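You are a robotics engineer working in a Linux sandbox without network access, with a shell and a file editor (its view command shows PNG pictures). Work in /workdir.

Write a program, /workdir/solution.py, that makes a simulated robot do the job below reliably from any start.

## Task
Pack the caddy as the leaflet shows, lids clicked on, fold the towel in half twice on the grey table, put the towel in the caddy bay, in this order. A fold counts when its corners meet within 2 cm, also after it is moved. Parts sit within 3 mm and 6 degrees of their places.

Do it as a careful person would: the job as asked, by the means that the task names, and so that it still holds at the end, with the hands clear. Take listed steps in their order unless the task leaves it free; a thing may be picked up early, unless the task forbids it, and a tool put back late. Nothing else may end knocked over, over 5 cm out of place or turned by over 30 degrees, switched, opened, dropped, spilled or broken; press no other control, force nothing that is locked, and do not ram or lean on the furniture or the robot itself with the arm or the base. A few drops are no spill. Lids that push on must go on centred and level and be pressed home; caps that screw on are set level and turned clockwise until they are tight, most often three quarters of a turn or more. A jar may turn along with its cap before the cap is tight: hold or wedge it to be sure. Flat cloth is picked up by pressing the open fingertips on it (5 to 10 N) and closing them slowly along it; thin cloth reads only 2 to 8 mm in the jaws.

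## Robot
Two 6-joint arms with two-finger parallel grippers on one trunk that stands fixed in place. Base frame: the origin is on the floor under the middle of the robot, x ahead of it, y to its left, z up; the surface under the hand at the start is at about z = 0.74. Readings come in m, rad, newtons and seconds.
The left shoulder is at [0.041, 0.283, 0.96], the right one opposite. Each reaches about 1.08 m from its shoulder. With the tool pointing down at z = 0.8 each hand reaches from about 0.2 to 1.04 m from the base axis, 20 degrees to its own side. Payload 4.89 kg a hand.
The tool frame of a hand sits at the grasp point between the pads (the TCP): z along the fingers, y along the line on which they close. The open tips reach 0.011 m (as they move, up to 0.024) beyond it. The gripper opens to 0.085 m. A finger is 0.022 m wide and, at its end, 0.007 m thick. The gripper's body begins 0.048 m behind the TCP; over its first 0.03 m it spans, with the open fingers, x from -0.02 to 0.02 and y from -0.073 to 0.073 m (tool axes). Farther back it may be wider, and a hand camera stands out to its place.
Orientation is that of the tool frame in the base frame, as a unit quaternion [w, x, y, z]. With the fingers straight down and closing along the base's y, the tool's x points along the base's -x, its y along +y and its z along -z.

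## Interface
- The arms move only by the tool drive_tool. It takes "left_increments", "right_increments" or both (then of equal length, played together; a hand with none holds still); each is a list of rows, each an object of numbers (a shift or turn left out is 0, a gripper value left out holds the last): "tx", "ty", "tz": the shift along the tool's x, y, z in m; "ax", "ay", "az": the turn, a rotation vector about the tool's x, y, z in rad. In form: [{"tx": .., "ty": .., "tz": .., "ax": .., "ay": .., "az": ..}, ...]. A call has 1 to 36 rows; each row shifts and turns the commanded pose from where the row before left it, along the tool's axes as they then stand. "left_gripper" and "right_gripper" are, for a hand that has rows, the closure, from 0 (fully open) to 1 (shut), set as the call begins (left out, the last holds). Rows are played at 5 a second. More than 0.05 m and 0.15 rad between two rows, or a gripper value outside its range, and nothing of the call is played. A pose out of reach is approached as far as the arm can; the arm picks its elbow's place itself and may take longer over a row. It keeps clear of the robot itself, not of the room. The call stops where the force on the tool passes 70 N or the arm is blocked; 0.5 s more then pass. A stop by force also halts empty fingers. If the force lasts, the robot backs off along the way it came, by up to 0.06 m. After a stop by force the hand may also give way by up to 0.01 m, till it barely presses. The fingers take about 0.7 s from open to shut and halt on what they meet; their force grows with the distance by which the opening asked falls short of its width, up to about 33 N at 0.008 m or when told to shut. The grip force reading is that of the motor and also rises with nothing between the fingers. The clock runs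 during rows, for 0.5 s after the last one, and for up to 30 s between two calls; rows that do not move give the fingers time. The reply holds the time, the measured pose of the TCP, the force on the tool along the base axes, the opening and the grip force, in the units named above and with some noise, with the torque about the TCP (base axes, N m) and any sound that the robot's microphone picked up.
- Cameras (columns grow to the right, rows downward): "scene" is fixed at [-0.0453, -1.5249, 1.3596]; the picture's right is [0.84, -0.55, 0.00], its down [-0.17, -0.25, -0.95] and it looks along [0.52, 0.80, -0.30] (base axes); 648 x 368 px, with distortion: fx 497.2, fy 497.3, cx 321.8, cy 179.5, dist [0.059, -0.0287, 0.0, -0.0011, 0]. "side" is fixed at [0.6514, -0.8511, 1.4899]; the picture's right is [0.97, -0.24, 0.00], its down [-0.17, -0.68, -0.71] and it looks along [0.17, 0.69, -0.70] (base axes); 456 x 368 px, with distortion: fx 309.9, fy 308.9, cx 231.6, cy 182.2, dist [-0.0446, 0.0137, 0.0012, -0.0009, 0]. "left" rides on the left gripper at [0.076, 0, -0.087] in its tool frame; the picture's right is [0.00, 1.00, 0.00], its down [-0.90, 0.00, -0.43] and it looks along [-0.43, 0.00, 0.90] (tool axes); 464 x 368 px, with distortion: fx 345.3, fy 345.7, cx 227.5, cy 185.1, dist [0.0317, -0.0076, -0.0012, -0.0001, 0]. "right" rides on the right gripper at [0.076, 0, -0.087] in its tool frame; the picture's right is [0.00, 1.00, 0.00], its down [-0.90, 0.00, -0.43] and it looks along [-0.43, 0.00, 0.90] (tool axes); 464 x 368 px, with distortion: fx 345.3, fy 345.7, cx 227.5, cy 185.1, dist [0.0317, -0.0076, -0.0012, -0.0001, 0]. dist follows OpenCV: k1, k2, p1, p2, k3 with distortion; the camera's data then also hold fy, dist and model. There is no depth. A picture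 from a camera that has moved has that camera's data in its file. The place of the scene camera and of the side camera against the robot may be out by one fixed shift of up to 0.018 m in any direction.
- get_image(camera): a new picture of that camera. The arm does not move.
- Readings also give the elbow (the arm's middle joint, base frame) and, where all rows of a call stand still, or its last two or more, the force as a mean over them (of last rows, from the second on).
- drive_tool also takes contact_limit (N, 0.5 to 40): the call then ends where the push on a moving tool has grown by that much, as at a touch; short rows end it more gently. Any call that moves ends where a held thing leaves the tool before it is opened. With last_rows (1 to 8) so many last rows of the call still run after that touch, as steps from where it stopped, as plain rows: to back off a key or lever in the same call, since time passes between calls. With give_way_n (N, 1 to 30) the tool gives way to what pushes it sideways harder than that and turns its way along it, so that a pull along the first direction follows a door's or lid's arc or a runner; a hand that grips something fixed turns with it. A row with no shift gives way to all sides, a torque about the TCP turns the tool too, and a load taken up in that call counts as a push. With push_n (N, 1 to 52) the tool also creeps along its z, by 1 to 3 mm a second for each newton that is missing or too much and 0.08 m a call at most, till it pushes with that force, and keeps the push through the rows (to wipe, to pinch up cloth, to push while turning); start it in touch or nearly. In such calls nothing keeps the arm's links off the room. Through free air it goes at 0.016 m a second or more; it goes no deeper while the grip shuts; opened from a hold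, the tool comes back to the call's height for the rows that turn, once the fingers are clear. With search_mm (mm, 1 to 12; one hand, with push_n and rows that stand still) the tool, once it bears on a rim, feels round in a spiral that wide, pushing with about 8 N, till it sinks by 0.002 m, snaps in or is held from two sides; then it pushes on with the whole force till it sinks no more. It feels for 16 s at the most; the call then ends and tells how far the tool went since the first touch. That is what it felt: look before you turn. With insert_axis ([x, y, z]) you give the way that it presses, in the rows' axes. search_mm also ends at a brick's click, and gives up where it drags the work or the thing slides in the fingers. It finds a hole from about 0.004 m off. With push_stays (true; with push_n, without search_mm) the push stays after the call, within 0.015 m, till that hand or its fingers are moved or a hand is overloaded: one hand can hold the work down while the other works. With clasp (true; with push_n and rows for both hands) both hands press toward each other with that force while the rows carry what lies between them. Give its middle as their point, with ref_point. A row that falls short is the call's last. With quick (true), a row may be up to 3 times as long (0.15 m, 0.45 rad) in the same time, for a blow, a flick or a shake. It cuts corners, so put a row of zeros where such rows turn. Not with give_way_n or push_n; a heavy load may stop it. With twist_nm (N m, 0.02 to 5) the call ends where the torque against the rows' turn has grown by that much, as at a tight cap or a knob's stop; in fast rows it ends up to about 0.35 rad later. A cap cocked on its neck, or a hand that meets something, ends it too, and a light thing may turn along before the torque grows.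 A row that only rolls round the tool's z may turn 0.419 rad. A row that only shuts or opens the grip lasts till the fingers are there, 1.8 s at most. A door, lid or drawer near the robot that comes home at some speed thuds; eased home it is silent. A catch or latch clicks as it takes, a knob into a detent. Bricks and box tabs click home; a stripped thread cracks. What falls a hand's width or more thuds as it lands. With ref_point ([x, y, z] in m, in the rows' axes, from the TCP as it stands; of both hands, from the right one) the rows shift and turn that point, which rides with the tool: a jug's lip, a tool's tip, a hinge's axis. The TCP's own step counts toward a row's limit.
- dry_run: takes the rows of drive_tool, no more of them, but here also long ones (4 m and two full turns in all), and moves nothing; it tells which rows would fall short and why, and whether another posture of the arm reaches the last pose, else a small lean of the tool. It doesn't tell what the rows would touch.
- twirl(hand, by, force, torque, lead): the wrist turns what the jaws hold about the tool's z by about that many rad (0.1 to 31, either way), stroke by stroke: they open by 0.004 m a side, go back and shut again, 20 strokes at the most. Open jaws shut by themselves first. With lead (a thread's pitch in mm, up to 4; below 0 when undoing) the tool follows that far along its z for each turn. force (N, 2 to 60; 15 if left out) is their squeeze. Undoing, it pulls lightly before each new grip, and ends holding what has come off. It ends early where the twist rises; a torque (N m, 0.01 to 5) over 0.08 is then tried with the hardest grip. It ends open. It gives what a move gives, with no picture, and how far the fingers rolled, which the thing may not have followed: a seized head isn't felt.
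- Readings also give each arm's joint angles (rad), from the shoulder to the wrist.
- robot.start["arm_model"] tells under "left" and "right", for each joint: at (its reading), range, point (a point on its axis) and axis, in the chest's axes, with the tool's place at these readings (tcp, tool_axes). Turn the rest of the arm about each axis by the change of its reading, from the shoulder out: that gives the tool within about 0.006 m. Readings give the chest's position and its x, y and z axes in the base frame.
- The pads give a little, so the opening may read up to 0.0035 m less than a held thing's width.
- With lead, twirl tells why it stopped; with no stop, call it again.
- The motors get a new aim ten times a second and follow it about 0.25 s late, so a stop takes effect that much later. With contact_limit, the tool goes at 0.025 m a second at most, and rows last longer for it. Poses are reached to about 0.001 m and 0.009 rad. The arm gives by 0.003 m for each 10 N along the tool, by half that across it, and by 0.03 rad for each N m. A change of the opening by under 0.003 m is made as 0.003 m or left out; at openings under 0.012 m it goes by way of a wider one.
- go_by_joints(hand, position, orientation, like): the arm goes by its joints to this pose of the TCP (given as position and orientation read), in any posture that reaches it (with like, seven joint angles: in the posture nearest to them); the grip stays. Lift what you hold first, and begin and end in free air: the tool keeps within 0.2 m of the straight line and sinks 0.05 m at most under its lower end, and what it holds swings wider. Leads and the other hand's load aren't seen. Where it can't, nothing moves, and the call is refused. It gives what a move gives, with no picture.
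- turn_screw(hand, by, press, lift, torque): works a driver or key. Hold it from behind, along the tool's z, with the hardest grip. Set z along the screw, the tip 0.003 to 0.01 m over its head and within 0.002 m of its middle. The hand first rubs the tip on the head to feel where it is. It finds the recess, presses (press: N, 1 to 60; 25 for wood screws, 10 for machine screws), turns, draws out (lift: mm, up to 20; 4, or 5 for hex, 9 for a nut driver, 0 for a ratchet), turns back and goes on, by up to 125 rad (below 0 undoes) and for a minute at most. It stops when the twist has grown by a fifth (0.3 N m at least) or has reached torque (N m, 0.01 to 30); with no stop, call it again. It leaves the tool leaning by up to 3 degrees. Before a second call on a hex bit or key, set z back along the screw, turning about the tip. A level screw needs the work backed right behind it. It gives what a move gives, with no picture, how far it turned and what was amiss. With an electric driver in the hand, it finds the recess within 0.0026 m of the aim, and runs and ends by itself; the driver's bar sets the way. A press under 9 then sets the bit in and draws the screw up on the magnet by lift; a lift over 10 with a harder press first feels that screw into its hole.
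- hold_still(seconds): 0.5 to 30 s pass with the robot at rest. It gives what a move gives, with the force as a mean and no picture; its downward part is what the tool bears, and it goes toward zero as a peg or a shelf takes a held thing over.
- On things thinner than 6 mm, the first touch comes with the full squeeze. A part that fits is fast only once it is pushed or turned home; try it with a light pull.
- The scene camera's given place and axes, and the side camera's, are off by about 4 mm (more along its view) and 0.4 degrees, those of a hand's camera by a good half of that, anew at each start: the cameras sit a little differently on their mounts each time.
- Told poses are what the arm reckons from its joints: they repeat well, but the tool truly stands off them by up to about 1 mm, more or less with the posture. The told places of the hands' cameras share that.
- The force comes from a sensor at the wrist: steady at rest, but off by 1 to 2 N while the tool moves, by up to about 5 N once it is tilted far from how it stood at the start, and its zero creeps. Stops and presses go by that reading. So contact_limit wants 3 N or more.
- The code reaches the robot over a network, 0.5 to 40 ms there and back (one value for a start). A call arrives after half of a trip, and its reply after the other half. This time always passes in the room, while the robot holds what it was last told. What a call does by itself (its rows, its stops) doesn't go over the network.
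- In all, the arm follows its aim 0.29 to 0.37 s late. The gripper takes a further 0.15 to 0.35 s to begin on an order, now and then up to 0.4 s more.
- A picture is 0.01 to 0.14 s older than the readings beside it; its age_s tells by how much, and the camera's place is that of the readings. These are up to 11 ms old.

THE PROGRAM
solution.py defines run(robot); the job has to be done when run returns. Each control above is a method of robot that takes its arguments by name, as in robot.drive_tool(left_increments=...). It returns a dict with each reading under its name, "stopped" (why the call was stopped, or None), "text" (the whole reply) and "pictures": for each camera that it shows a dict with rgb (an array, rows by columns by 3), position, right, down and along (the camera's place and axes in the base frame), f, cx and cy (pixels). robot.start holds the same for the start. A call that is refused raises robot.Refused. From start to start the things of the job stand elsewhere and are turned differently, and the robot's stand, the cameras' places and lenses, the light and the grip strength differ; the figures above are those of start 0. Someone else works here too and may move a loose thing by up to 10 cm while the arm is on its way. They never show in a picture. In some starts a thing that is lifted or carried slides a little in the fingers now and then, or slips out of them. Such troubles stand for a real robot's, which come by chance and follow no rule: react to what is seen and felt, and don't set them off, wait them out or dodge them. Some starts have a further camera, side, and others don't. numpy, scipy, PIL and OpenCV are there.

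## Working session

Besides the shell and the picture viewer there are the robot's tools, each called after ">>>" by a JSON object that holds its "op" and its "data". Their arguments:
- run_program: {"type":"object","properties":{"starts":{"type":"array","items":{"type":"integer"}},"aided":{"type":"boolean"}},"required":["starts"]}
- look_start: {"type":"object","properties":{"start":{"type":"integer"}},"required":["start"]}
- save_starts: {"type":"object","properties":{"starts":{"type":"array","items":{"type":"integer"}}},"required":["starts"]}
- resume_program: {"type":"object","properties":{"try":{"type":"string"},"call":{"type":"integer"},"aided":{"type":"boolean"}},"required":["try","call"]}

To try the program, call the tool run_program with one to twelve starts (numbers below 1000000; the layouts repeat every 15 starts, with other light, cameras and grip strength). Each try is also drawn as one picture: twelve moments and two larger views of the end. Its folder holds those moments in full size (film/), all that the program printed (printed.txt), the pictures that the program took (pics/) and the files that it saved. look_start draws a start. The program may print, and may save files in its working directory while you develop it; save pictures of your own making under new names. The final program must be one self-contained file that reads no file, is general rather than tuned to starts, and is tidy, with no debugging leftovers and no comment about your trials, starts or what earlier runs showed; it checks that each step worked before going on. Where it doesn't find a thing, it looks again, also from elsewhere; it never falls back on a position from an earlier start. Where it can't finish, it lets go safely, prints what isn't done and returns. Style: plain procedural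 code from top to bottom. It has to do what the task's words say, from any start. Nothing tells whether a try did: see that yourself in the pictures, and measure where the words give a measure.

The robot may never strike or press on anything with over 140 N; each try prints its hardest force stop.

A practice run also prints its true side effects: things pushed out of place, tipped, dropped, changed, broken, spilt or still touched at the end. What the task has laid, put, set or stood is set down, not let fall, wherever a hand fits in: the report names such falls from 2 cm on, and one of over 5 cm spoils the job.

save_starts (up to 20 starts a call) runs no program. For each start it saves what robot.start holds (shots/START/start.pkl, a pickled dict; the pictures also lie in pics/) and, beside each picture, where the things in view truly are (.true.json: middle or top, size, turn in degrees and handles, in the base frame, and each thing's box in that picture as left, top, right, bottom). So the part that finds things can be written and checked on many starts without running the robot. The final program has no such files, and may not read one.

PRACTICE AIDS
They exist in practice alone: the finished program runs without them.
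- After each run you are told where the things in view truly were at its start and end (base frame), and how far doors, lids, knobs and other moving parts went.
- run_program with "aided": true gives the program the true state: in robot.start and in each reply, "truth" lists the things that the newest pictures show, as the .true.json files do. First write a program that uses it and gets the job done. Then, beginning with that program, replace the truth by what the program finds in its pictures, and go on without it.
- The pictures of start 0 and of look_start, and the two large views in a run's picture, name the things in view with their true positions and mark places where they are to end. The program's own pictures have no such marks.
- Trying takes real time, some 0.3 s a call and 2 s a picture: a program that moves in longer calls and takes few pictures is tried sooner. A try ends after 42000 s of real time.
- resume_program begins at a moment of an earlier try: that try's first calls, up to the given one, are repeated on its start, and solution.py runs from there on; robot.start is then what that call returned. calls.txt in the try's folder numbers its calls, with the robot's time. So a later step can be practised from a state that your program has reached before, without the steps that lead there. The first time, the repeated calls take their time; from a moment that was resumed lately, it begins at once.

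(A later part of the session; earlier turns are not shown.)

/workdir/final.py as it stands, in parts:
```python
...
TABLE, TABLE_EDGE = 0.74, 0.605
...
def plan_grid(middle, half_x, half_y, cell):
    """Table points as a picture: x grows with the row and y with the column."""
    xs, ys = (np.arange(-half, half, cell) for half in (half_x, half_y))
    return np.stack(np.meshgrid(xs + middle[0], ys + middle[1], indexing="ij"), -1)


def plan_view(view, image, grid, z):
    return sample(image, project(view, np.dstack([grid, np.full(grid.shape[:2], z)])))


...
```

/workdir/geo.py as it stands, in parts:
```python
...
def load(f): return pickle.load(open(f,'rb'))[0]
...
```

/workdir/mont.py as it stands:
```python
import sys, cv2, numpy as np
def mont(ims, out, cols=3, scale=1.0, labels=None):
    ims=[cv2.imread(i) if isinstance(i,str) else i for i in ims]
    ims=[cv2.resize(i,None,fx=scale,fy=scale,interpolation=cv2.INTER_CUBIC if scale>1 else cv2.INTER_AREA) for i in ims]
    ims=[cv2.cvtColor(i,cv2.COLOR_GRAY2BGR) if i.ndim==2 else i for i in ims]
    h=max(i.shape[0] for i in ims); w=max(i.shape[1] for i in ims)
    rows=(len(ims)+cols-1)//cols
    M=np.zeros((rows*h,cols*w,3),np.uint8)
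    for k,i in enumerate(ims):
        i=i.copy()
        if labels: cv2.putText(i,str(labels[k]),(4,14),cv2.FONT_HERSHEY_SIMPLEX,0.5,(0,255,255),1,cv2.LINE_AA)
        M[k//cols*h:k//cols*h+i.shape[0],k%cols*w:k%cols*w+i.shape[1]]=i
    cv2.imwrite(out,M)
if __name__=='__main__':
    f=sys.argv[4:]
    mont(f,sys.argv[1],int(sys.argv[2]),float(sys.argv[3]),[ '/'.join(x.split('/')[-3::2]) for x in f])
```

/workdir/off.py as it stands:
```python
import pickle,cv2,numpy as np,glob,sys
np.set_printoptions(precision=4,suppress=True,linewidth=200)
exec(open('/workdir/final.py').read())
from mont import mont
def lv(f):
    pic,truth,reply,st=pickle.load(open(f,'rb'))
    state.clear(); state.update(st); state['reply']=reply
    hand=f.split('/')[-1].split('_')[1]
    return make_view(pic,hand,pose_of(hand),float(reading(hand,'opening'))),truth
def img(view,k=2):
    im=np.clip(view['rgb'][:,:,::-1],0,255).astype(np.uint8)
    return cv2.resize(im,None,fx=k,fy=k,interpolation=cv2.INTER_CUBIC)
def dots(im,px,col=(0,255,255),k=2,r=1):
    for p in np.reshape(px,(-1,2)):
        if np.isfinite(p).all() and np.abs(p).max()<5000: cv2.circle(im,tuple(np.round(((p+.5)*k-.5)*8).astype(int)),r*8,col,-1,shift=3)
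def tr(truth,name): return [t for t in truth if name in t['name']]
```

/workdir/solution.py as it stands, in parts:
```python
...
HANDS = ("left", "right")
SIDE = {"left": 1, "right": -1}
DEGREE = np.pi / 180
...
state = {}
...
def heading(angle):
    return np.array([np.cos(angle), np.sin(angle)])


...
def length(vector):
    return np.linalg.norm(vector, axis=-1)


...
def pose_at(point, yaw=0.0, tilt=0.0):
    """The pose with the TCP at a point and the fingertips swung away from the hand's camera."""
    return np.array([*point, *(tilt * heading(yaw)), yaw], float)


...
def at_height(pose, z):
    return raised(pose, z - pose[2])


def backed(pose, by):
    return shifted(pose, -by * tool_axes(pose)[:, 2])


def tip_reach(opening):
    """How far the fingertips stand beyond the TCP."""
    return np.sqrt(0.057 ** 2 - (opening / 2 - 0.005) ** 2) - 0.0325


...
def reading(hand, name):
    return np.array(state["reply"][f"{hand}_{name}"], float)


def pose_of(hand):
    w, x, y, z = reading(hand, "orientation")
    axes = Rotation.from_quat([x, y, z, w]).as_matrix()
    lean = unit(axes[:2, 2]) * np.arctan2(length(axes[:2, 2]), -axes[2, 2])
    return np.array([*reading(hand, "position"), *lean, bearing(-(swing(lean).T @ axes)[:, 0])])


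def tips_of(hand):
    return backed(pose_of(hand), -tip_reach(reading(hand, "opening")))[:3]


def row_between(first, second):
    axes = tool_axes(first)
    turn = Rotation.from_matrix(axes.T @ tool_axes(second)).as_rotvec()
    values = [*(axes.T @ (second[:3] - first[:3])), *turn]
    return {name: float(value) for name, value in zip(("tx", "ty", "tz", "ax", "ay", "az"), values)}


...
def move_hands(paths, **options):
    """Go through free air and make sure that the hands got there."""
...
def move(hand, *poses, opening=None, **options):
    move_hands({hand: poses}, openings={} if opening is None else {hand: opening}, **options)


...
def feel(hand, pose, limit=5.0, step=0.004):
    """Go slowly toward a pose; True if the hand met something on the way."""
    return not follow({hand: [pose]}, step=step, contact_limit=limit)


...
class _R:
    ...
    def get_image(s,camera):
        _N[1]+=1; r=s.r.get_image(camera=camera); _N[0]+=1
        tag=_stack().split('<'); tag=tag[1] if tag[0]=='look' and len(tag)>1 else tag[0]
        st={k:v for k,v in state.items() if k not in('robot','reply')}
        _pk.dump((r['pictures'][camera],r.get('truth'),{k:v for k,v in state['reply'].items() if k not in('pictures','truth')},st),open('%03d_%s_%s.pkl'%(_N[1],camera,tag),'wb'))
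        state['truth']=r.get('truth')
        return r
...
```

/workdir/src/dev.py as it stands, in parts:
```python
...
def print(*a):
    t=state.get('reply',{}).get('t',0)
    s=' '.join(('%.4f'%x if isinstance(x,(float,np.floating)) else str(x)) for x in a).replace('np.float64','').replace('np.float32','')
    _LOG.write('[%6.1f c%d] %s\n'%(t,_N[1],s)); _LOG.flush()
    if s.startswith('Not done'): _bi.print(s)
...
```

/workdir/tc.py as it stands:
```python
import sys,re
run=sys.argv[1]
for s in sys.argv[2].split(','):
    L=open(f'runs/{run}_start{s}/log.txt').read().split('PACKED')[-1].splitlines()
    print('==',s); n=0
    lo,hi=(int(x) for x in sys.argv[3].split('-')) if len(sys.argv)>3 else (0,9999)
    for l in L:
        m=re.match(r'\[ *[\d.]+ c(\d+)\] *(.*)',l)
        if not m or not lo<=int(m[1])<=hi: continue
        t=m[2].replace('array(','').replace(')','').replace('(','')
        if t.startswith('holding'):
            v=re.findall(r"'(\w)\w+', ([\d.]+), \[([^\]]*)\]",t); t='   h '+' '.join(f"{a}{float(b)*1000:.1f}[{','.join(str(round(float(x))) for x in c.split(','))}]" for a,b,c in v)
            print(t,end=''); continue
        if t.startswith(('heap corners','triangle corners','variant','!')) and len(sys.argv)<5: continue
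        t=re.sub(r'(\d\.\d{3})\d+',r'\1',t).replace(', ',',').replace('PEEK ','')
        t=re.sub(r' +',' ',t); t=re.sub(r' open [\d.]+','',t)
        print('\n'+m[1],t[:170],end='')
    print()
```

View /workdir/v/b.png

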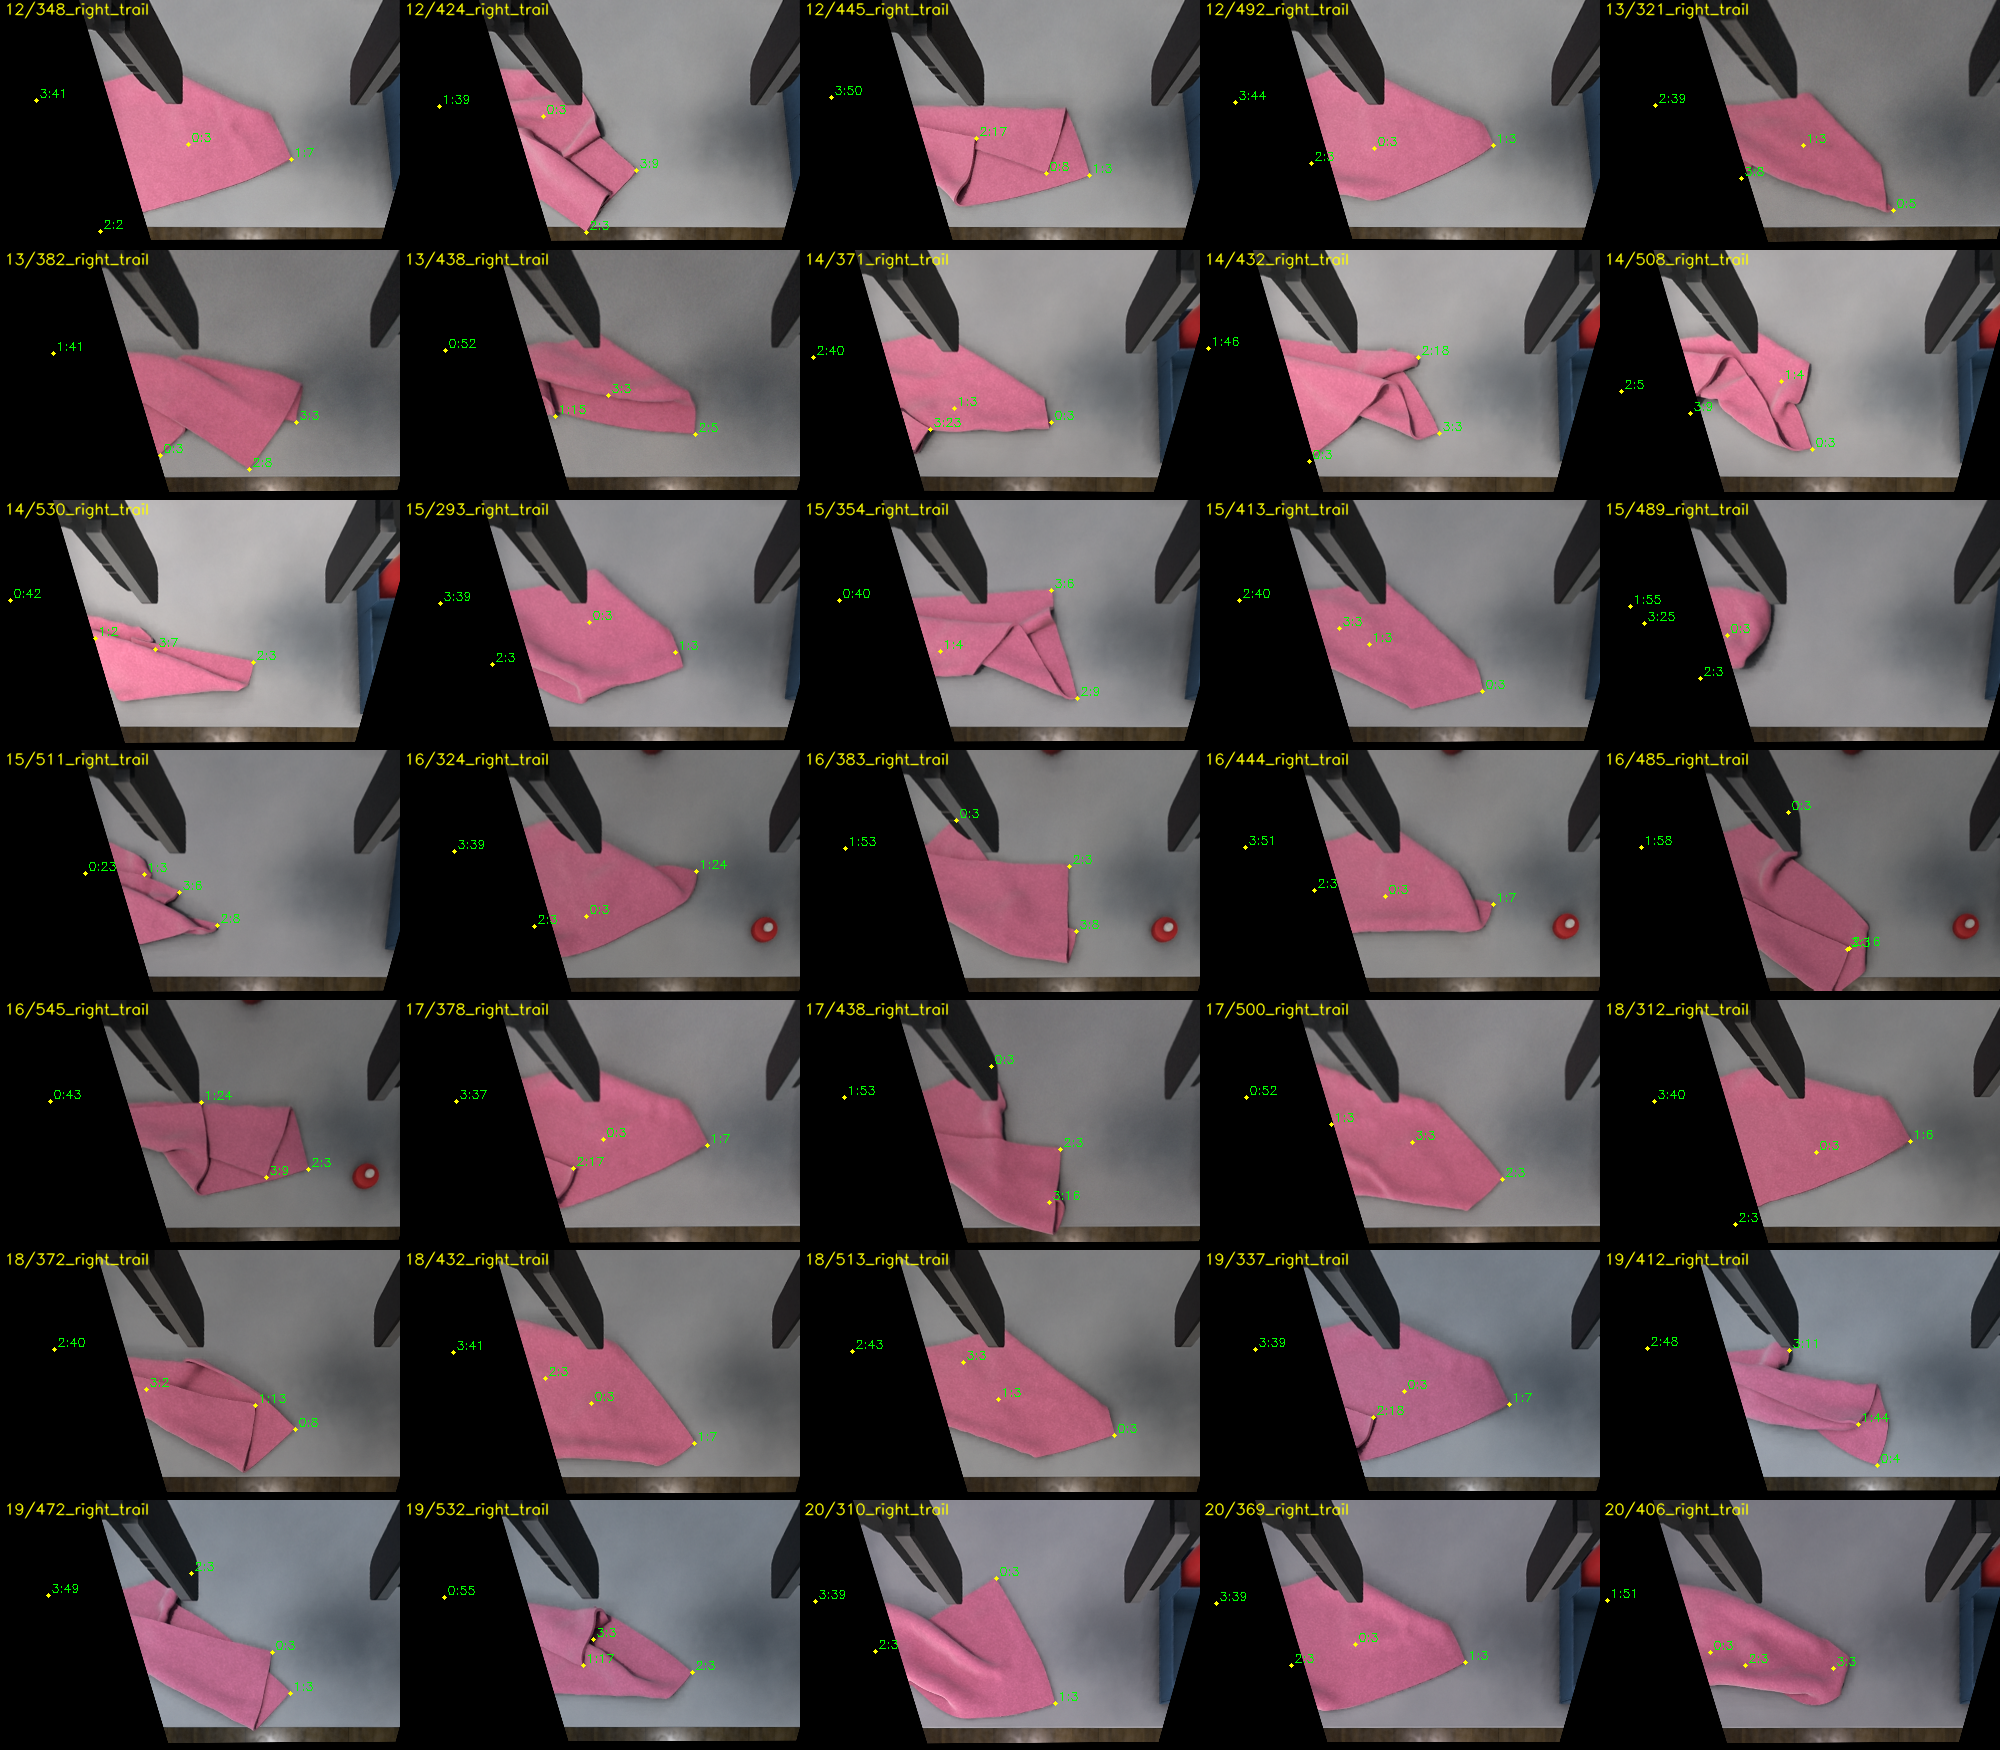

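View /workdir/v/a.png

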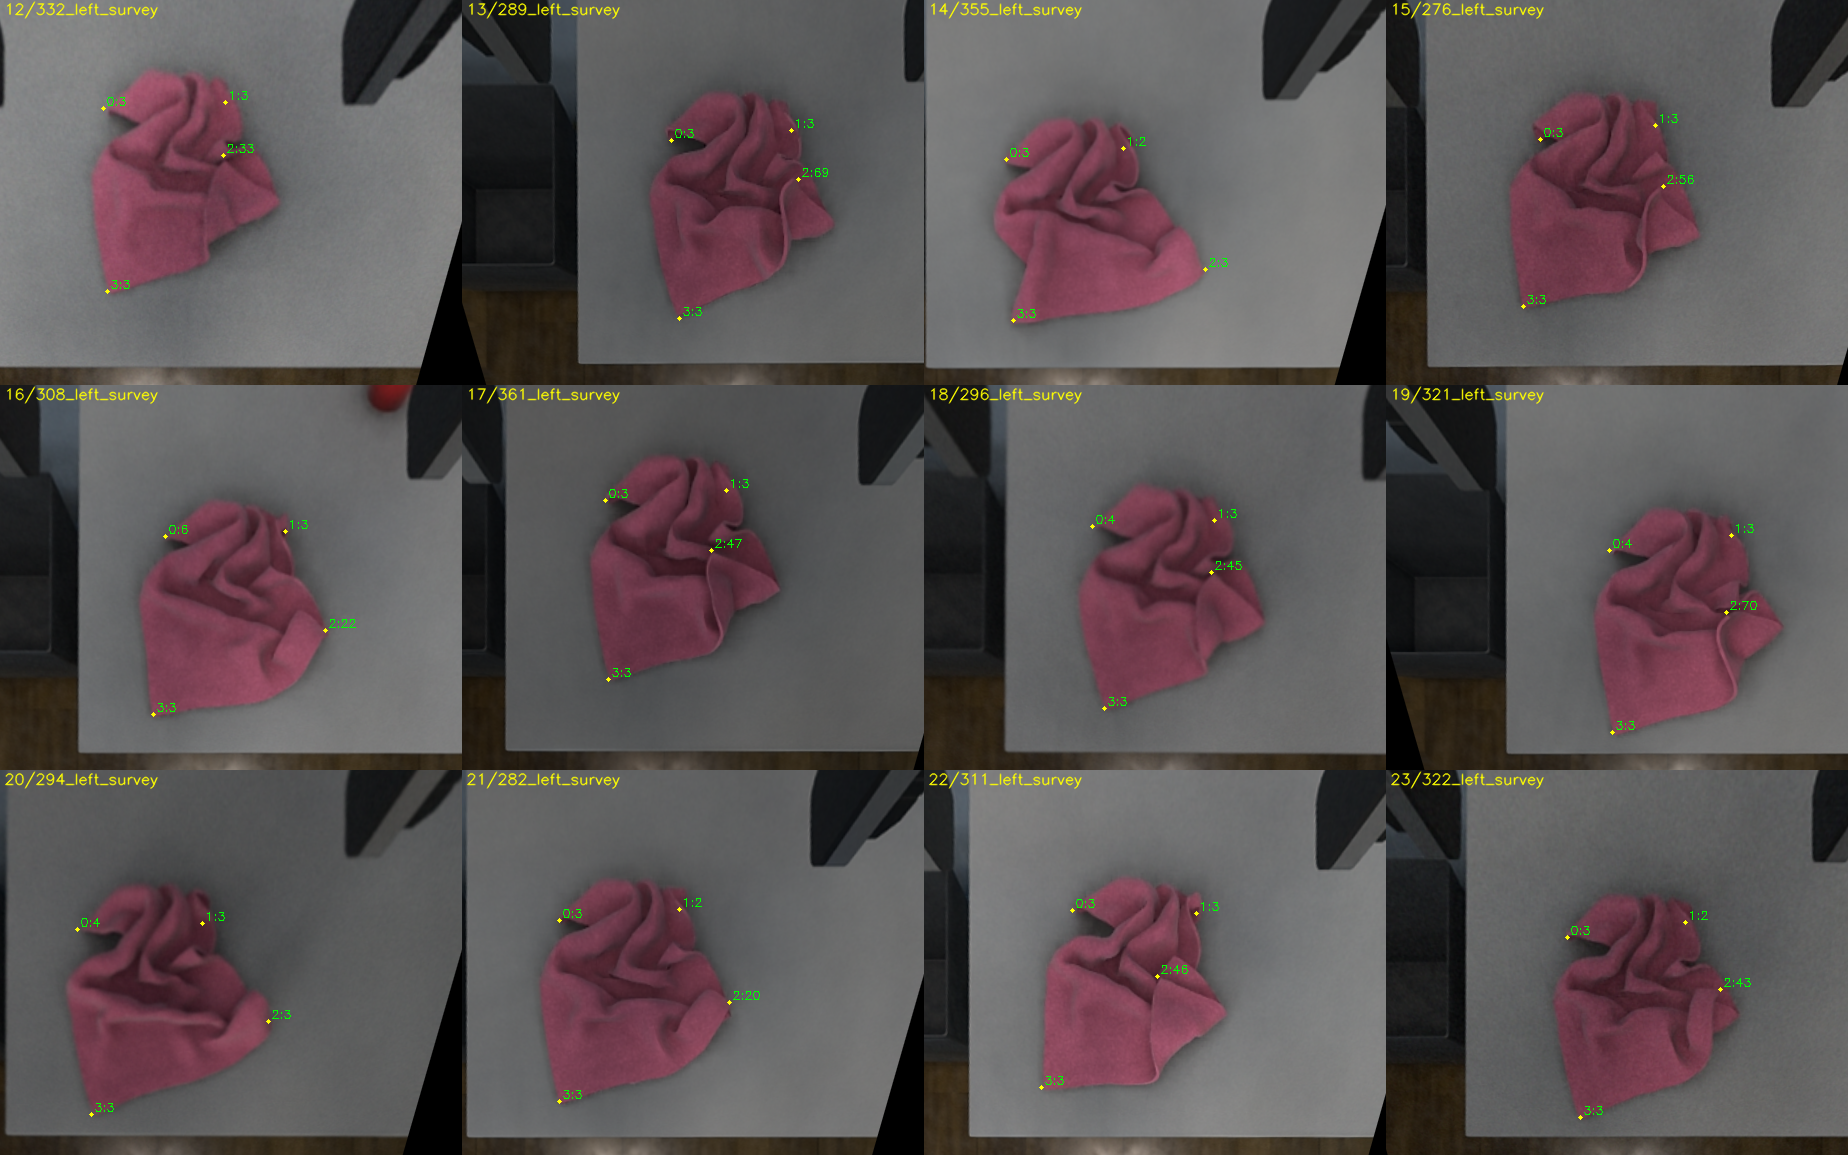

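```bash
cd /workdir && cat > t_z.py <<'E'
import re,glob,numpy as np,ast
for s in range(12,24):
    L=open(f'runs/012_start{s}/log.txt').read().split('PACKED')[-1].splitlines()
    out=[]
    for i,l in enumerate(L):
        if 'PEEK pinched' in l and 'not seen' not in l:
            c=np.array(ast.literal_eval(re.search(r'pinched (\[\[.*?\]\])',l)[1])); tips=np.array(ast.literal_eval(l.split('tips ')[1]))
            pr=[x for x in L[:i] if 'pressed' in x][-1]; th=[round(float(x)*1000) for x in re.findall(r"': \(?(-?[\d.]+)",pr)]
            hs=re.findall(r"'(\w)\w+', array\(([\d.]+)\)",L[i+1])
            nxt=''
            for x in L[i+1:]:
                if 'close look' in x or 'PEEK opened' in x: break
                if 'Trying' in x: nxt=x.split('again:')[1][-60:]; break
            d=[(int(np.argmin(np.linalg.norm(c-t,axis=1))),(c[np.argmin(np.linalg.norm(c-t,axis=1))]-t).tolist()) for t in tips]
            out.append(f"{l[8:14]} th{th} {[(a,round(float(b)*1000,1)) for a,b in hs]} {d} {nxt}".replace(', ',',').replace("'",''))
    print('==',s); print('\n'.join(out[:4]+[o for o in out[4:] if 'slipp' in o or 'fingers' in o]))
E
python3 t_z.py; python3 - <<'E'
import json,glob
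t=json.load(open(sorted(glob.glob('/workdir/shots/0/pics/*scene*.true.json'))[0]))
print([ (x['name']) for x in (t if isinstance(t,list) else t['things'])])
E
```

```text
== 12
c343]  th[4] [(l,4.4)] [(3,[0,4,-1])] 
c359]  th[2] [(l,4.1),(r,4.4)] [(3,[6,0,-1]),(1,[-1,-1,6])] 
c381]  th[11] [(l,4.1),(r,6.0)] [(3,[6,-3,0]),(0,[-7,6,-4])] 
c403]  th[3] [(l,2.7)] [(2,[0,4,2])] ng left the tool; the commanded pose is now the measured one
c547]  th[10] [(l,0.9)] [(0,[1,0,-1])]  the towel isnt in the fingers
== 13
c301]  th[5] [(l,3.2)] [(3,[-2,-2,1])] ng left the tool; the commanded pose is now the measured one
c316]  th[4] [(l,3.5)] [(2,[-8,3,0])] 
c333]  th[5] [(r,3.5),(l,3.5)] [(2,[-7,-1,-2]),(0,[2,-5,4])] 
c354]  th[2] [(r,3.8),(l,3.8)] [(2,[-8,5,0]),(1,[-1,0,3])] 
c394]  th[5] [(r,7.3),(l,1.8)] [(1,[0,0,1]),(3,[-48,-13,3])]  the towel isnt in the fingers
== 14
c366]  th[3] [(l,3.6)] [(2,[-4,1,0])] 
c383]  th[7] [(r,4.4),(l,3.2)] [(2,[-4,-1,0]),(0,[7,-8,6])] 
c404]  th[3] [(r,2.7),(l,3.2)] [(2,[-5,1,0]),(1,[-2,1,15])] 
c427]  th[7] [(l,3.2)] [(1,[2,2,5])] 
== 15
c288]  th[5] [(l,3.2)] [(3,[0,2,1])] 
c305]  th[5] [(r,4.0),(l,3.2)] [(3,[3,0,0]),(1,[23,-7,-2])] 
c326]  th[3] [(r,4.4),(l,3.2)] [(3,[4,-2,1]),(1,[36,6,1])] 
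c349]  th[6] [(l,4.0)] [(0,[-2,2,0])] 
c528]  th[9] [(l,0.8)] [(2,[15,0,-2])]  the towel isnt in the fingers
== 16
c319]  th[3] [(l,4.0)] [(3,[0,2,0])] 
c335]  th[3] [(r,3.6),(l,3.6)] [(3,[1,1,0]),(1,[6,-3,21])] 
c356]  th[3] [(r,2.9),(l,3.6)] [(3,[1,0,0]),(0,[-1,2,2])] ng left the tool; the commanded pose is now the measured one
c378]  th[4] [(l,3.2)] [(1,[2,-1,13])] 
== 17
c373]  th[11] [(l,4.1)] [(3,[1,2,-1])] 
c389]  th[3] [(r,2.9),(l,4.1)] [(3,[4,0,-1]),(1,[-2,1,4])] 
c410]  th[3] [(r,2.3),(l,4.1)] [(3,[4,-1,0]),(0,[-2,0,-1])] ng left the tool; the commanded pose is now the measured one
c433]  th[5] [(l,3.5)] [(1,[-2,-2,11])] 
== 18
c307]  th[3] [(l,4.8)] [(3,[0,1,1])] 
c323]  th[2] [(r,4.4),(l,4.0)] [(3,[3,1,1]),(1,[-3,-1,5])] 
c345]  th[6] [(r,4.0),(l,4.0)] [(3,[3,0,0]),(0,[12,-25,-3])] 
c367]  th[3] [(l,3.6)] [(2,[-1,4,1])] 
== 19
c332]  th[4] [(l,3.2)] [(3,[2,4,0])] 
c348]  th[3] [(r,2.8),(l,2.8)] [(3,[6,1,0]),(1,[-3,-1,4])] 
c370]  th[8] [(r,4.4),(l,2.8)] [(3,[6,-3,0]),(0,[70,-7,-1])] 
c392]  th[3] [(l,2.4)] [(2,[0,5,1])] ng left the tool; the commanded pose is now the measured one
== 20
c305]  th[4] [(l,4.5)] [(3,[-1,1,0])] 
c322]  th[10] [(r,3.2),(l,4.0)] [(3,[2,1,0]),(1,[2,-1,-4])] 
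c344]  th[12] [(r,0.3),(l,4.0)] [(3,[2,-1,0]),(0,[1,0,-2])]  the towel isnt in the fingers
c364]  th[4] [(l,3.5)] [(3,[-1,1,0])] 
c381]  th[13] [(r,0.0),(l,3.5)] [(3,[-1,1,0]),(1,[2,3,-1])]  the towel isnt in the fingers
c440]  th[11] [(r,0.0),(l,2.4)] [(1,[-2,1,12]),(2,[2,0,-2])]  the towel isnt in the fingers
== 21
c293]  th[3] [(l,3.3)] [(3,[0,2,-1])] 
c309]  th[3] [(l,3.3),(r,2.9)] [(3,[3,1,-1]),(1,[1,-1,11])] 
c331]  th[6] [(l,3.3),(r,4.0)] [(3,[4,-1,-1]),(0,[94,-7,-2])] 
c353]  th[3] [(l,3.5)] [(3,[0,2,3])] 
== 22
c323]  th[7] [(l,4.0)] [(3,[1,3,0])] 
c339]  th[3] [(l,4.0),(r,4.7)] [(3,[4,1,1]),(1,[-2,2,10])] 
c360]  th[3] [(l,4.0),(r,1.1)] [(3,[5,0,1]),(0,[0,0,1])]  the towel isnt in the fingers
c380]  th[3] [(l,3.2)] [(1,[1,-1,8])] 
== 23
c334]  th[14] [(l,4.1)] [(3,[1,0,-6])] 
c351]  th[10] [(r,4.1),(l,3.6)] [(3,[1,2,-6]),(1,[-1,0,-1])] 
c373]  th[9] [(r,3.1),(l,3.6)] [(3,[1,1,-6]),(1,[-62,-87,-3])] 
c396]  th[13] [(l,3.6)] [(2,[0,0,-2])] 
c413]  th[8] [(r,1.7),(l,3.1)] [(2,[2,0,-1]),(0,[1,0,1])]  the towel isnt in the fingers
c518]  th[11] [(r,0.0),(l,2.4)] [(2,[0,-1,13]),(0,[0,1,-3])]  the towel isnt in the fingers
['training caddy', 'caddy divider', 'caddy divider', 'caddy divider', 'black stopwatch', 'sports bottle', 'sports bottle', 'sports bottle', 'sports bottle', 'bottle lid', 'bottle lid', 'bottle lid', 'bottle lid', 'towel', 'grey table', 'caddy bay']
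```

```bash
cd /workdir && cat > t_e.py <<'E'
from off import *
for s in range(12,24):
    o=[]
    for f in [sorted(glob.glob(f'runs/012_start{s}/*_left_survey.pkl'))[0]]+sorted(glob.glob(f'runs/012_start{s}/*_right_spread.pkl'))[:1]+sorted(glob.glob(f'runs/012_start{s}/*_right_calibrate.pkl'))[:1]:
        v,t=lv(f); y=v['position'][1]
        g=plan_grid((0.605,y),0.03,0.12,0.0005)
        p=np.median(plan_view(v,v['grey'],g,TABLE),1); d=np.diff(p)
        o.append((round(g[np.argmax(d),0,0]+0.00025,4),round(v['position'][0],3)))
    print(s,o)
import pickle
st=pickle.load(open('shots/0/start.pkl','rb'))
for j in st['arm_model']['left']['joints'] if 'joints' in st['arm_model']['left'] else [st['arm_model']['left']]: print(j)
E
python3 t_e.py
```

```text
12 [(np.float64(0.5932), np.float64(0.584)), (np.float64(0.5942), np.float64(0.585)), (np.float64(0.5968), np.float64(0.76))]
13 [(np.float64(0.5972), np.float64(0.584)), (np.float64(0.5942), np.float64(0.584)), (np.float64(0.5948), np.float64(0.77))]
14 [(np.float64(0.5922), np.float64(0.583)), (np.float64(0.5948), np.float64(0.584)), (np.float64(0.5982), np.float64(0.762))]
15 [(np.float64(0.5932), np.float64(0.585)), (np.float64(0.5952), np.float64(0.585)), (np.float64(0.5948), np.float64(0.767))]
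16 [(np.float64(0.5912), np.float64(0.585)), (np.float64(0.5938), np.float64(0.586)), (np.float64(0.5942), np.float64(0.767))]
17 [(np.float64(0.5938), np.float64(0.585)), (np.float64(0.5958), np.float64(0.583)), (np.float64(0.5952), np.float64(0.776))]
18 [(np.float64(0.5922), np.float64(0.584)), (np.float64(0.5948), np.float64(0.584)), (np.float64(0.5988), np.float64(0.779))]
19 [(np.float64(0.5912), np.float64(0.584)), (np.float64(0.5948), np.float64(0.585)), (np.float64(0.5962), np.float64(0.775))]
20 [(np.float64(0.5938), np.float64(0.584)), (np.float64(0.5932), np.float64(0.584)), (np.float64(0.5972), np.float64(0.778))]
21 [(np.float64(0.5932), np.float64(0.583)), (np.float64(0.5952), np.float64(0.584)), (np.float64(0.5928), np.float64(0.775))]
22 [(np.float64(0.5922), np.float64(0.584)), (np.float64(0.5952), np.float64(0.584)), (np.float64(0.5998), np.float64(0.781))]
23 [(np.float64(0.5932), np.float64(0.585)), (np.float64(0.5948), np.float64(0.585)), (np.float64(0.5968), np.float64(0.766))]
{'at': [0.13561, 0.13718, 0.0, 1.63398, 1.77256, 1.57027, 0.13631], 'range': [[-2.96706, 2.96706], [-1.65806, 1.95477], [0.0, 0.0], [0.03491, 2.86234], [-1.15192, 4.76475], [-2.96706, 2.96706], [-3.05433, 3.05433]], 'point': [[0.06, 0.42, 0.0], [0.0413, 0.2833, 0.0], [0.0413, 0.2833, 0.0], [0.1166, 0.4052, 0.421], [0.4973, 0.3533, 0.343], [0.4801, 0.2274, 0.343], [0.5793, 0.2138, 0.2431]], 'axis': [[0.0, 0.0, -1.0], [0.1352, 0.9908, 0.0], [0.0, 0.0, 0.0], [0.1352, 0.9908, 0.0], [-0.1352, -0.9908, 0.0], [0.9908, -0.1352, 0.0013], [-0.0013, 0.0008, 1.0]], 'slides': [False, False, False, False, False, False, False], 'tcp': [0.5795, 0.2137, 0.1011], 'tool_axes': [[-1.0, -0.0007, -0.0013], [-0.0007, 1.0, -0.0008], [0.0013, -0.0008, -1.0]]}
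```

```bash
cd /workdir && python3 - <<'E'
import json,glob
for s in (0,1,5):
    t=json.load(open(sorted(glob.glob(f'/workdir/shots/{s}/pics/*scene*.true.json'))[0]))
    print([x for x in (t if isinstance(t,list) else t['things']) if 'table' in x['name']])
E
cat > t_e.py <<'E'
from off import *
ims=[]
for f in ['runs/012_start14/607_left_edge_near.pkl','runs/012_start14/630_right_survey.pkl']:
    v,t=lv(f); y=v['position'][1]
    g=plan_grid((0.605,y),0.03,0.03,0.001)
    print(v['position'],np.round(np.median(plan_view(v,v['grey'],g,TABLE),1)).astype(int)[10:40], g[10,0,0])
a=cv2.imread('runs/012_start14/599_scene_opened.png'); 
mont([cv2.resize(a[220:368,120:420],None,fx=3,fy=3),cv2.resize(cv2.imread('runs/012_start14/631_left_fold2.png')[140:368,60:400],None,fx=3,fy=3),cv2.imread('start0/pics/000_scene.png')],'v/a.png',3)
E
python3 t_e.py; python3 tc.py 012 16 350-365;  python3 tc.py 012 13 290-306; python3 tc.py 012 20 338-346
```

```text
[{'name': 'grey table', 'top': [0.945, -0.125, 0.74], 'size': [1.23, 0.68], 'yaw': -90.0}]
[{'name': 'grey table', 'top': [0.945, -0.175, 0.74], 'size': [1.23, 0.68], 'yaw': -90.0}]
[{'name': 'grey table', 'top': [0.945, -0.075, 0.74], 'size': [1.23, 0.68], 'yaw': -90.0}]
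[ 0.59   -0.043   0.9764] [ 67  66  65  64  63  62  61  65 104 122 123 121 121 122 121 121 120 119 119 118 117 117 117 116 115 114 114 114 113 112] 0.585
[0.5817 0.1996 1.0991] [114 113 112 111 109 107 105 103 101 102 109 137 157 156 152 151 151 151 150 150 150 150 150 150 149 149 149 149 148 148] 0.585
== 16

351 pressed {'right': 0.003} [[1.2,0.3,6.5]]
356 pinched [[668,43,5],[870,-65,25],[636,228,3],[851,347,9]] d [230,188,355,376,413,246] top 43 tips [[850,347,9],[669,41,3]]   h r2.9[-1,0,6] l3.6[0,1,-1]   h r2.9[1,0,0] l3.6[0,0,-1]
358 Trying again: the towel slipped or caught: stopped in row 8 right hand: the held thing left the tool; the commanded pose is now the measured one
363 opened [[752,-9,9],[867,-42,11],[745,155,3],[759,254,3]] d [120,164,263,232,315,100] top 65 tips []
== 13

290 survey [[888,278,3],[902,121,3],[806,122,69],[656,267,3]] d [158,188,232,117,286,219] top 69 tips []
290 near corners [[0.659,0.27 ],[0.772,0.07 ]] 0.229 area 0.404
292 close look [[-1.179,-0.415]]
295 pressed {'left': 0.004} [[-0.7, 0. , 2.8]]
301 pinched [[888,278,3],[902,121,3],[805,121,70],[681,255,4]] d [158,190,208,118,258,194] top 70 tips [[683,257,3]]   h l3.2[-1,-1,5]
302 Trying again: the towel slipped or caught: stopped in row 8 left hand: the held thing left the tool; the commanded pose is now the measured one
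306 survey [[888,278,3],[902,121,3],[691,35,3],[725,201,20]] d [158,313,181,228,195,170] top 57 tips []
306 near corners [[0.696,0.268],[0.692,0.039]] 0.229 area 0.500
== 20

338 pressed {'right': 0.012} [[0.3,0.1,1.9]]
344 pinched [[651,132,7],[854,14,7],[620,319,3],[853,425,8]] d [235,190,356,384,411,256] top 33 tips [[851,426,8],[650,132,9]]   h r0.3[1,0,2] l4.0[-1,0,1]
344 Trying again: the towel isn't in the fingers
```

View /workdir/v/a.png

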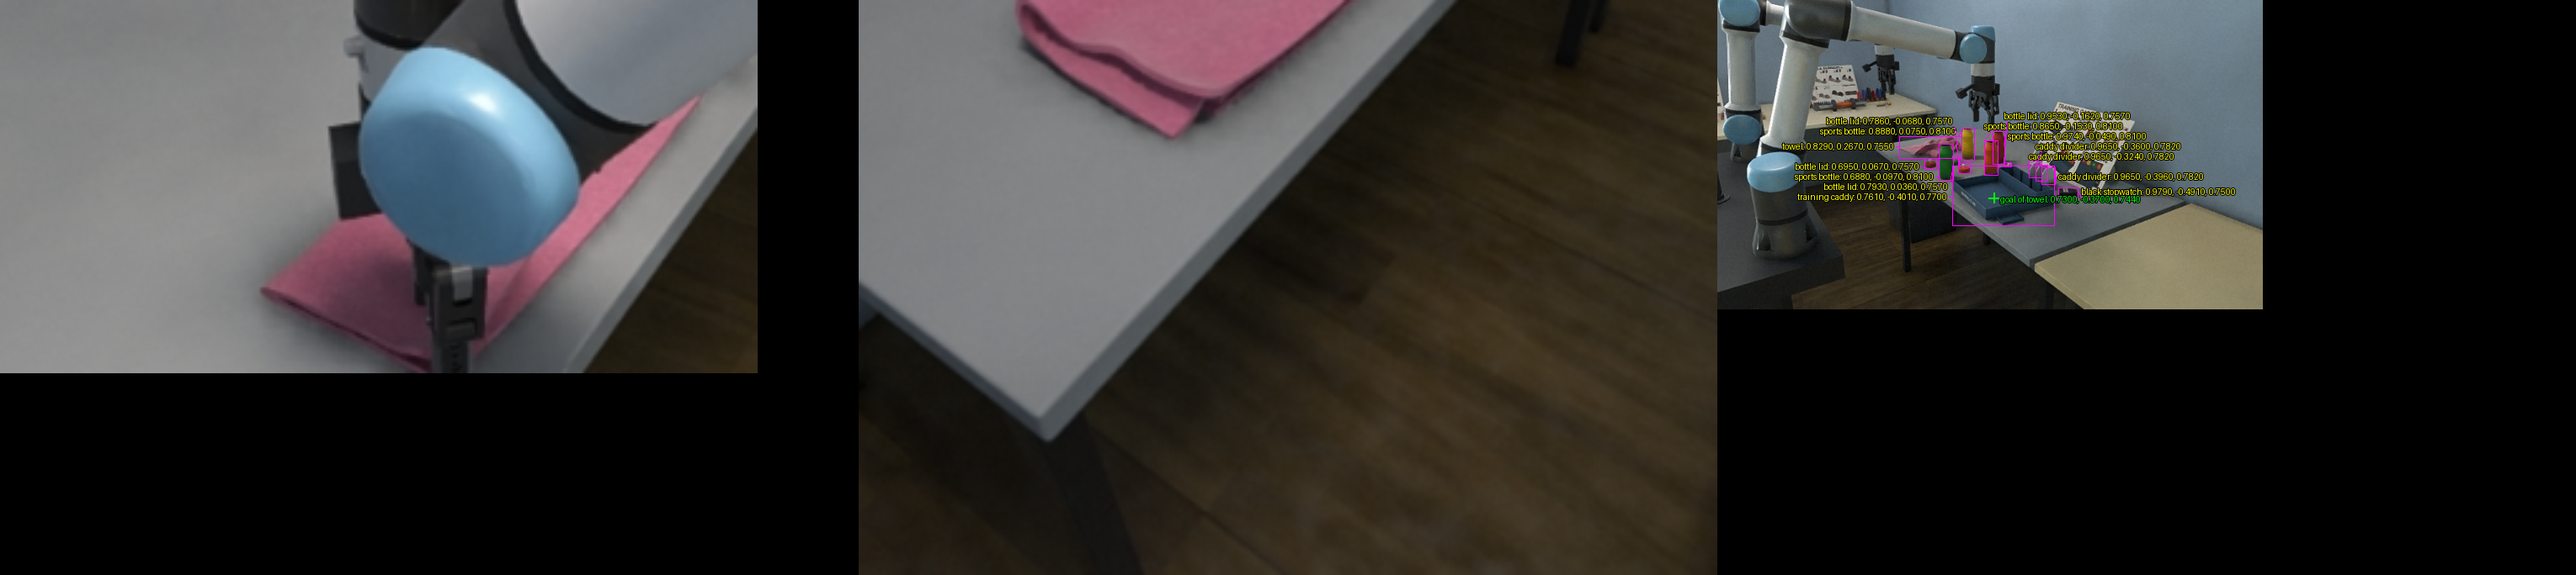

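```bash
cd /workdir && cat build.sh && cat > src/x4.py <<'E'
def level(point, roll, pitch, turn=0.0, opening=0.004):
    return backed(np.array([*point, *(pitch*DEGREE*heading(turn*DEGREE)), (roll+turn)*DEGREE]), tip_reach(opening))
def dry(hand, *poses):
    now=pose_of(hand); rows=[]
    for goal in poses:
        ch=goal-now; n=int(np.ceil(max(length(ch[:3])/0.08, np.hypot(length(ch[3:5]),ch[5])/0.2,1)))
        ps=[now+ch*k/n for k in range(n+1)]; rows+=[row_between(a,b) for a,b in zip(ps,ps[1:])]; now=goal
    r=state['robot'].dry_run(**{hand+'_increments':rows})
    return len(rows), ' | '.join(l for l in r['text'].split('\n') if not l.startswith(('left_','right_','chest','t:')))[:330]
def pack():
    move_hands({h:[at_height(pose_of(h),1.1),pose_at((0.5,SIDE[h]*0.4,1.1))] for h in HANDS})
    for hand,ys in (('left',(0.26,0.2,0.15,0.05,-0.1)),('right',(0.04,-0.04,-0.1))):
        for y in ys:
            move(hand,level((0.54,y,0.98),0,45))
            for roll in (90,-90):
                for pitch in (90,80,72,64):
                    print(hand,y,roll,pitch,dry(hand,level((0.53,y,0.85),roll,pitch),level((0.53,y,0.725),roll,pitch),level((0.605,y,0.76),roll,pitch)))
        move(hand,pose_at((0.5,SIDE[hand]*0.4,1.1)))
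    for hand,y in (('right',-0.06),('left',0.05)):
        for roll in (90,-90):
            try:
                move(hand,level((0.54,y,0.95),roll,45),level((0.55,y,0.73),roll,70),opening=0.0,rest=2)
                print('at',tips_of(hand),reading(hand,'joint angles'),reading(hand,'force'))
                feel(hand,level((0.62,y,0.73),roll,70),4.0,0.002)
                print('edge',hand,roll,tips_of(hand),reading(hand,'force'),reading(hand,'opening'))
                move(hand,level((0.56,y,0.73),roll,70),level((0.56,y,0.77),roll,70),level((0.606,y,0.77),roll,70),rest=2)
                feel(hand,level((0.606,y,0.735),roll,70),4.0,0.002)
                print('top',hand,roll,tips_of(hand),reading(hand,'force'))
                for cam in (hand,'scene'): state['robot'].r.get_image(camera=cam)
                move(hand,level((0.606,y,0.77),roll,70),level((0.63,y,0.77),roll,70),rest=2)
                feel(hand,level((0.63,y,0.735),roll,70),4.0,0.002)
                print('top+35',hand,roll,tips_of(hand),reading(hand,'force'))
                move(hand,level((0.6,y,0.8),roll,70),level((0.54,y,0.95),roll,45))
            except Trouble as t: print('trouble',t,tips_of(hand))
        move(hand,pose_at((0.5,SIDE[hand]*0.4,1.1)))
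def do_towel(): pass
E
./build.sh src/x4.py; tail -5 solution.py
```

```text
#!/bin/bash
cd /workdir
cat src/a_head.py src/b_motion.py src/c_vision.py src/d_pack.py $(ls src/e_towel.py 2>/dev/null) src/z_run.py > final.py
cat final.py src/dev.py $@ > solution.py
python3 -m py_compile solution.py
                print('top+35',hand,roll,tips_of(hand),reading(hand,'force'))
                move(hand,level((0.6,y,0.8),roll,70),level((0.54,y,0.95),roll,45))
            except Trouble as t: print('trouble',t,tips_of(hand))
        move(hand,pose_at((0.5,SIDE[hand]*0.4,1.1)))
def do_towel(): pass
```

>>> {"op": "run_program", "data": {"starts": [24], "aided": true}}

```text
start 24: the program ran to its end; ended at 124 s after 113 calls; force stops 0; side effects: none; picture: runs/013_start24/film.png
truly, at the start (base frame, m): training caddy middle [0.75, -0.524, 0.77], turned -89.0 degrees; caddy divider middle [0.965, -0.424, 0.782], turned -90.0 degrees; caddy divider middle [0.965, -0.46, 0.782], turned -90.0 degrees; caddy divider middle [0.965, -0.496, 0.782], turned -90.0 degrees; black stopwatch middle [0.886, -0.768, 0.75], turned 74.0 degrees; sports bottle middle [0.857, -0.064, 0.81], turned 41.0 degrees; sports bottle middle [0.923, -0.272, 0.81], turned -129.0 degrees; sports bottle middle [0.995, -0.119, 0.81], turned -101.0 degrees; sports bottle middle [1.016, 0.011, 0.81], turned -29.0 degrees; bottle lid middle [0.723, -0.012, 0.757], turned -169.0 degrees; bottle lid middle [0.73, -0.138, 0.757], turned 172.0 degrees; bottle lid middle [0.823, -0.276, 0.757], turned -6.0 degrees; bottle lid middle [0.652, -0.223, 0.757], turned -81.0 degrees; towel middle [0.788, 0.179, 0.757], its own corners [[0.855, 0.273, 0.744], [0.87, 0.116, 0.742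], [0.766, 0.089, 0.79], [0.622, 0.268, 0.743]], 41% lying open; grey table top [0.945, -0.225, 0.74], turned -90.0 degrees; caddy bay top [0.716, -0.497, 0.744], turned -89.0 degrees
truly, at the end (base frame, m): training caddy middle [0.75, -0.524, 0.77], turned -89.0 degrees; caddy divider middle [0.965, -0.424, 0.782], turned -90.0 degrees; caddy divider middle [0.965, -0.46, 0.782], turned -90.0 degrees; caddy divider middle [0.965, -0.496, 0.782], turned -90.0 degrees; black stopwatch middle [0.886, -0.768, 0.75], turned 74.0 degrees; sports bottle middle [0.857, -0.064, 0.81], turned 41.0 degrees; sports bottle middle [0.923, -0.272, 0.81], turned -129.0 degrees; sports bottle middle [0.995, -0.119, 0.81], turned -101.0 degrees; sports bottle middle [1.016, 0.011, 0.81], turned -29.0 degrees; bottle lid middle [0.723, -0.012, 0.757], turned -169.0 degrees; bottle lid middle [0.73, -0.138, 0.757], turned 172.0 degrees; bottle lid middle [0.823, -0.276, 0.757], turned -6.0 degrees; bottle lid middle [0.652, -0.223, 0.757], turned -81.0 degrees; towel middle [0.788, 0.179, 0.757], its own corners [[0.855, 0.273, 0.744], [0.87, 0.116, 0.742], [0.766, 0.089, 0.79], [0.622, 0.268, 0.743]], 41% lying open; grey table top [0.945, -0.225, 0.74], turned -90.0 degrees; caddy bay top [0.716, -0.497, 0.744], turned -89.0 degrees
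```

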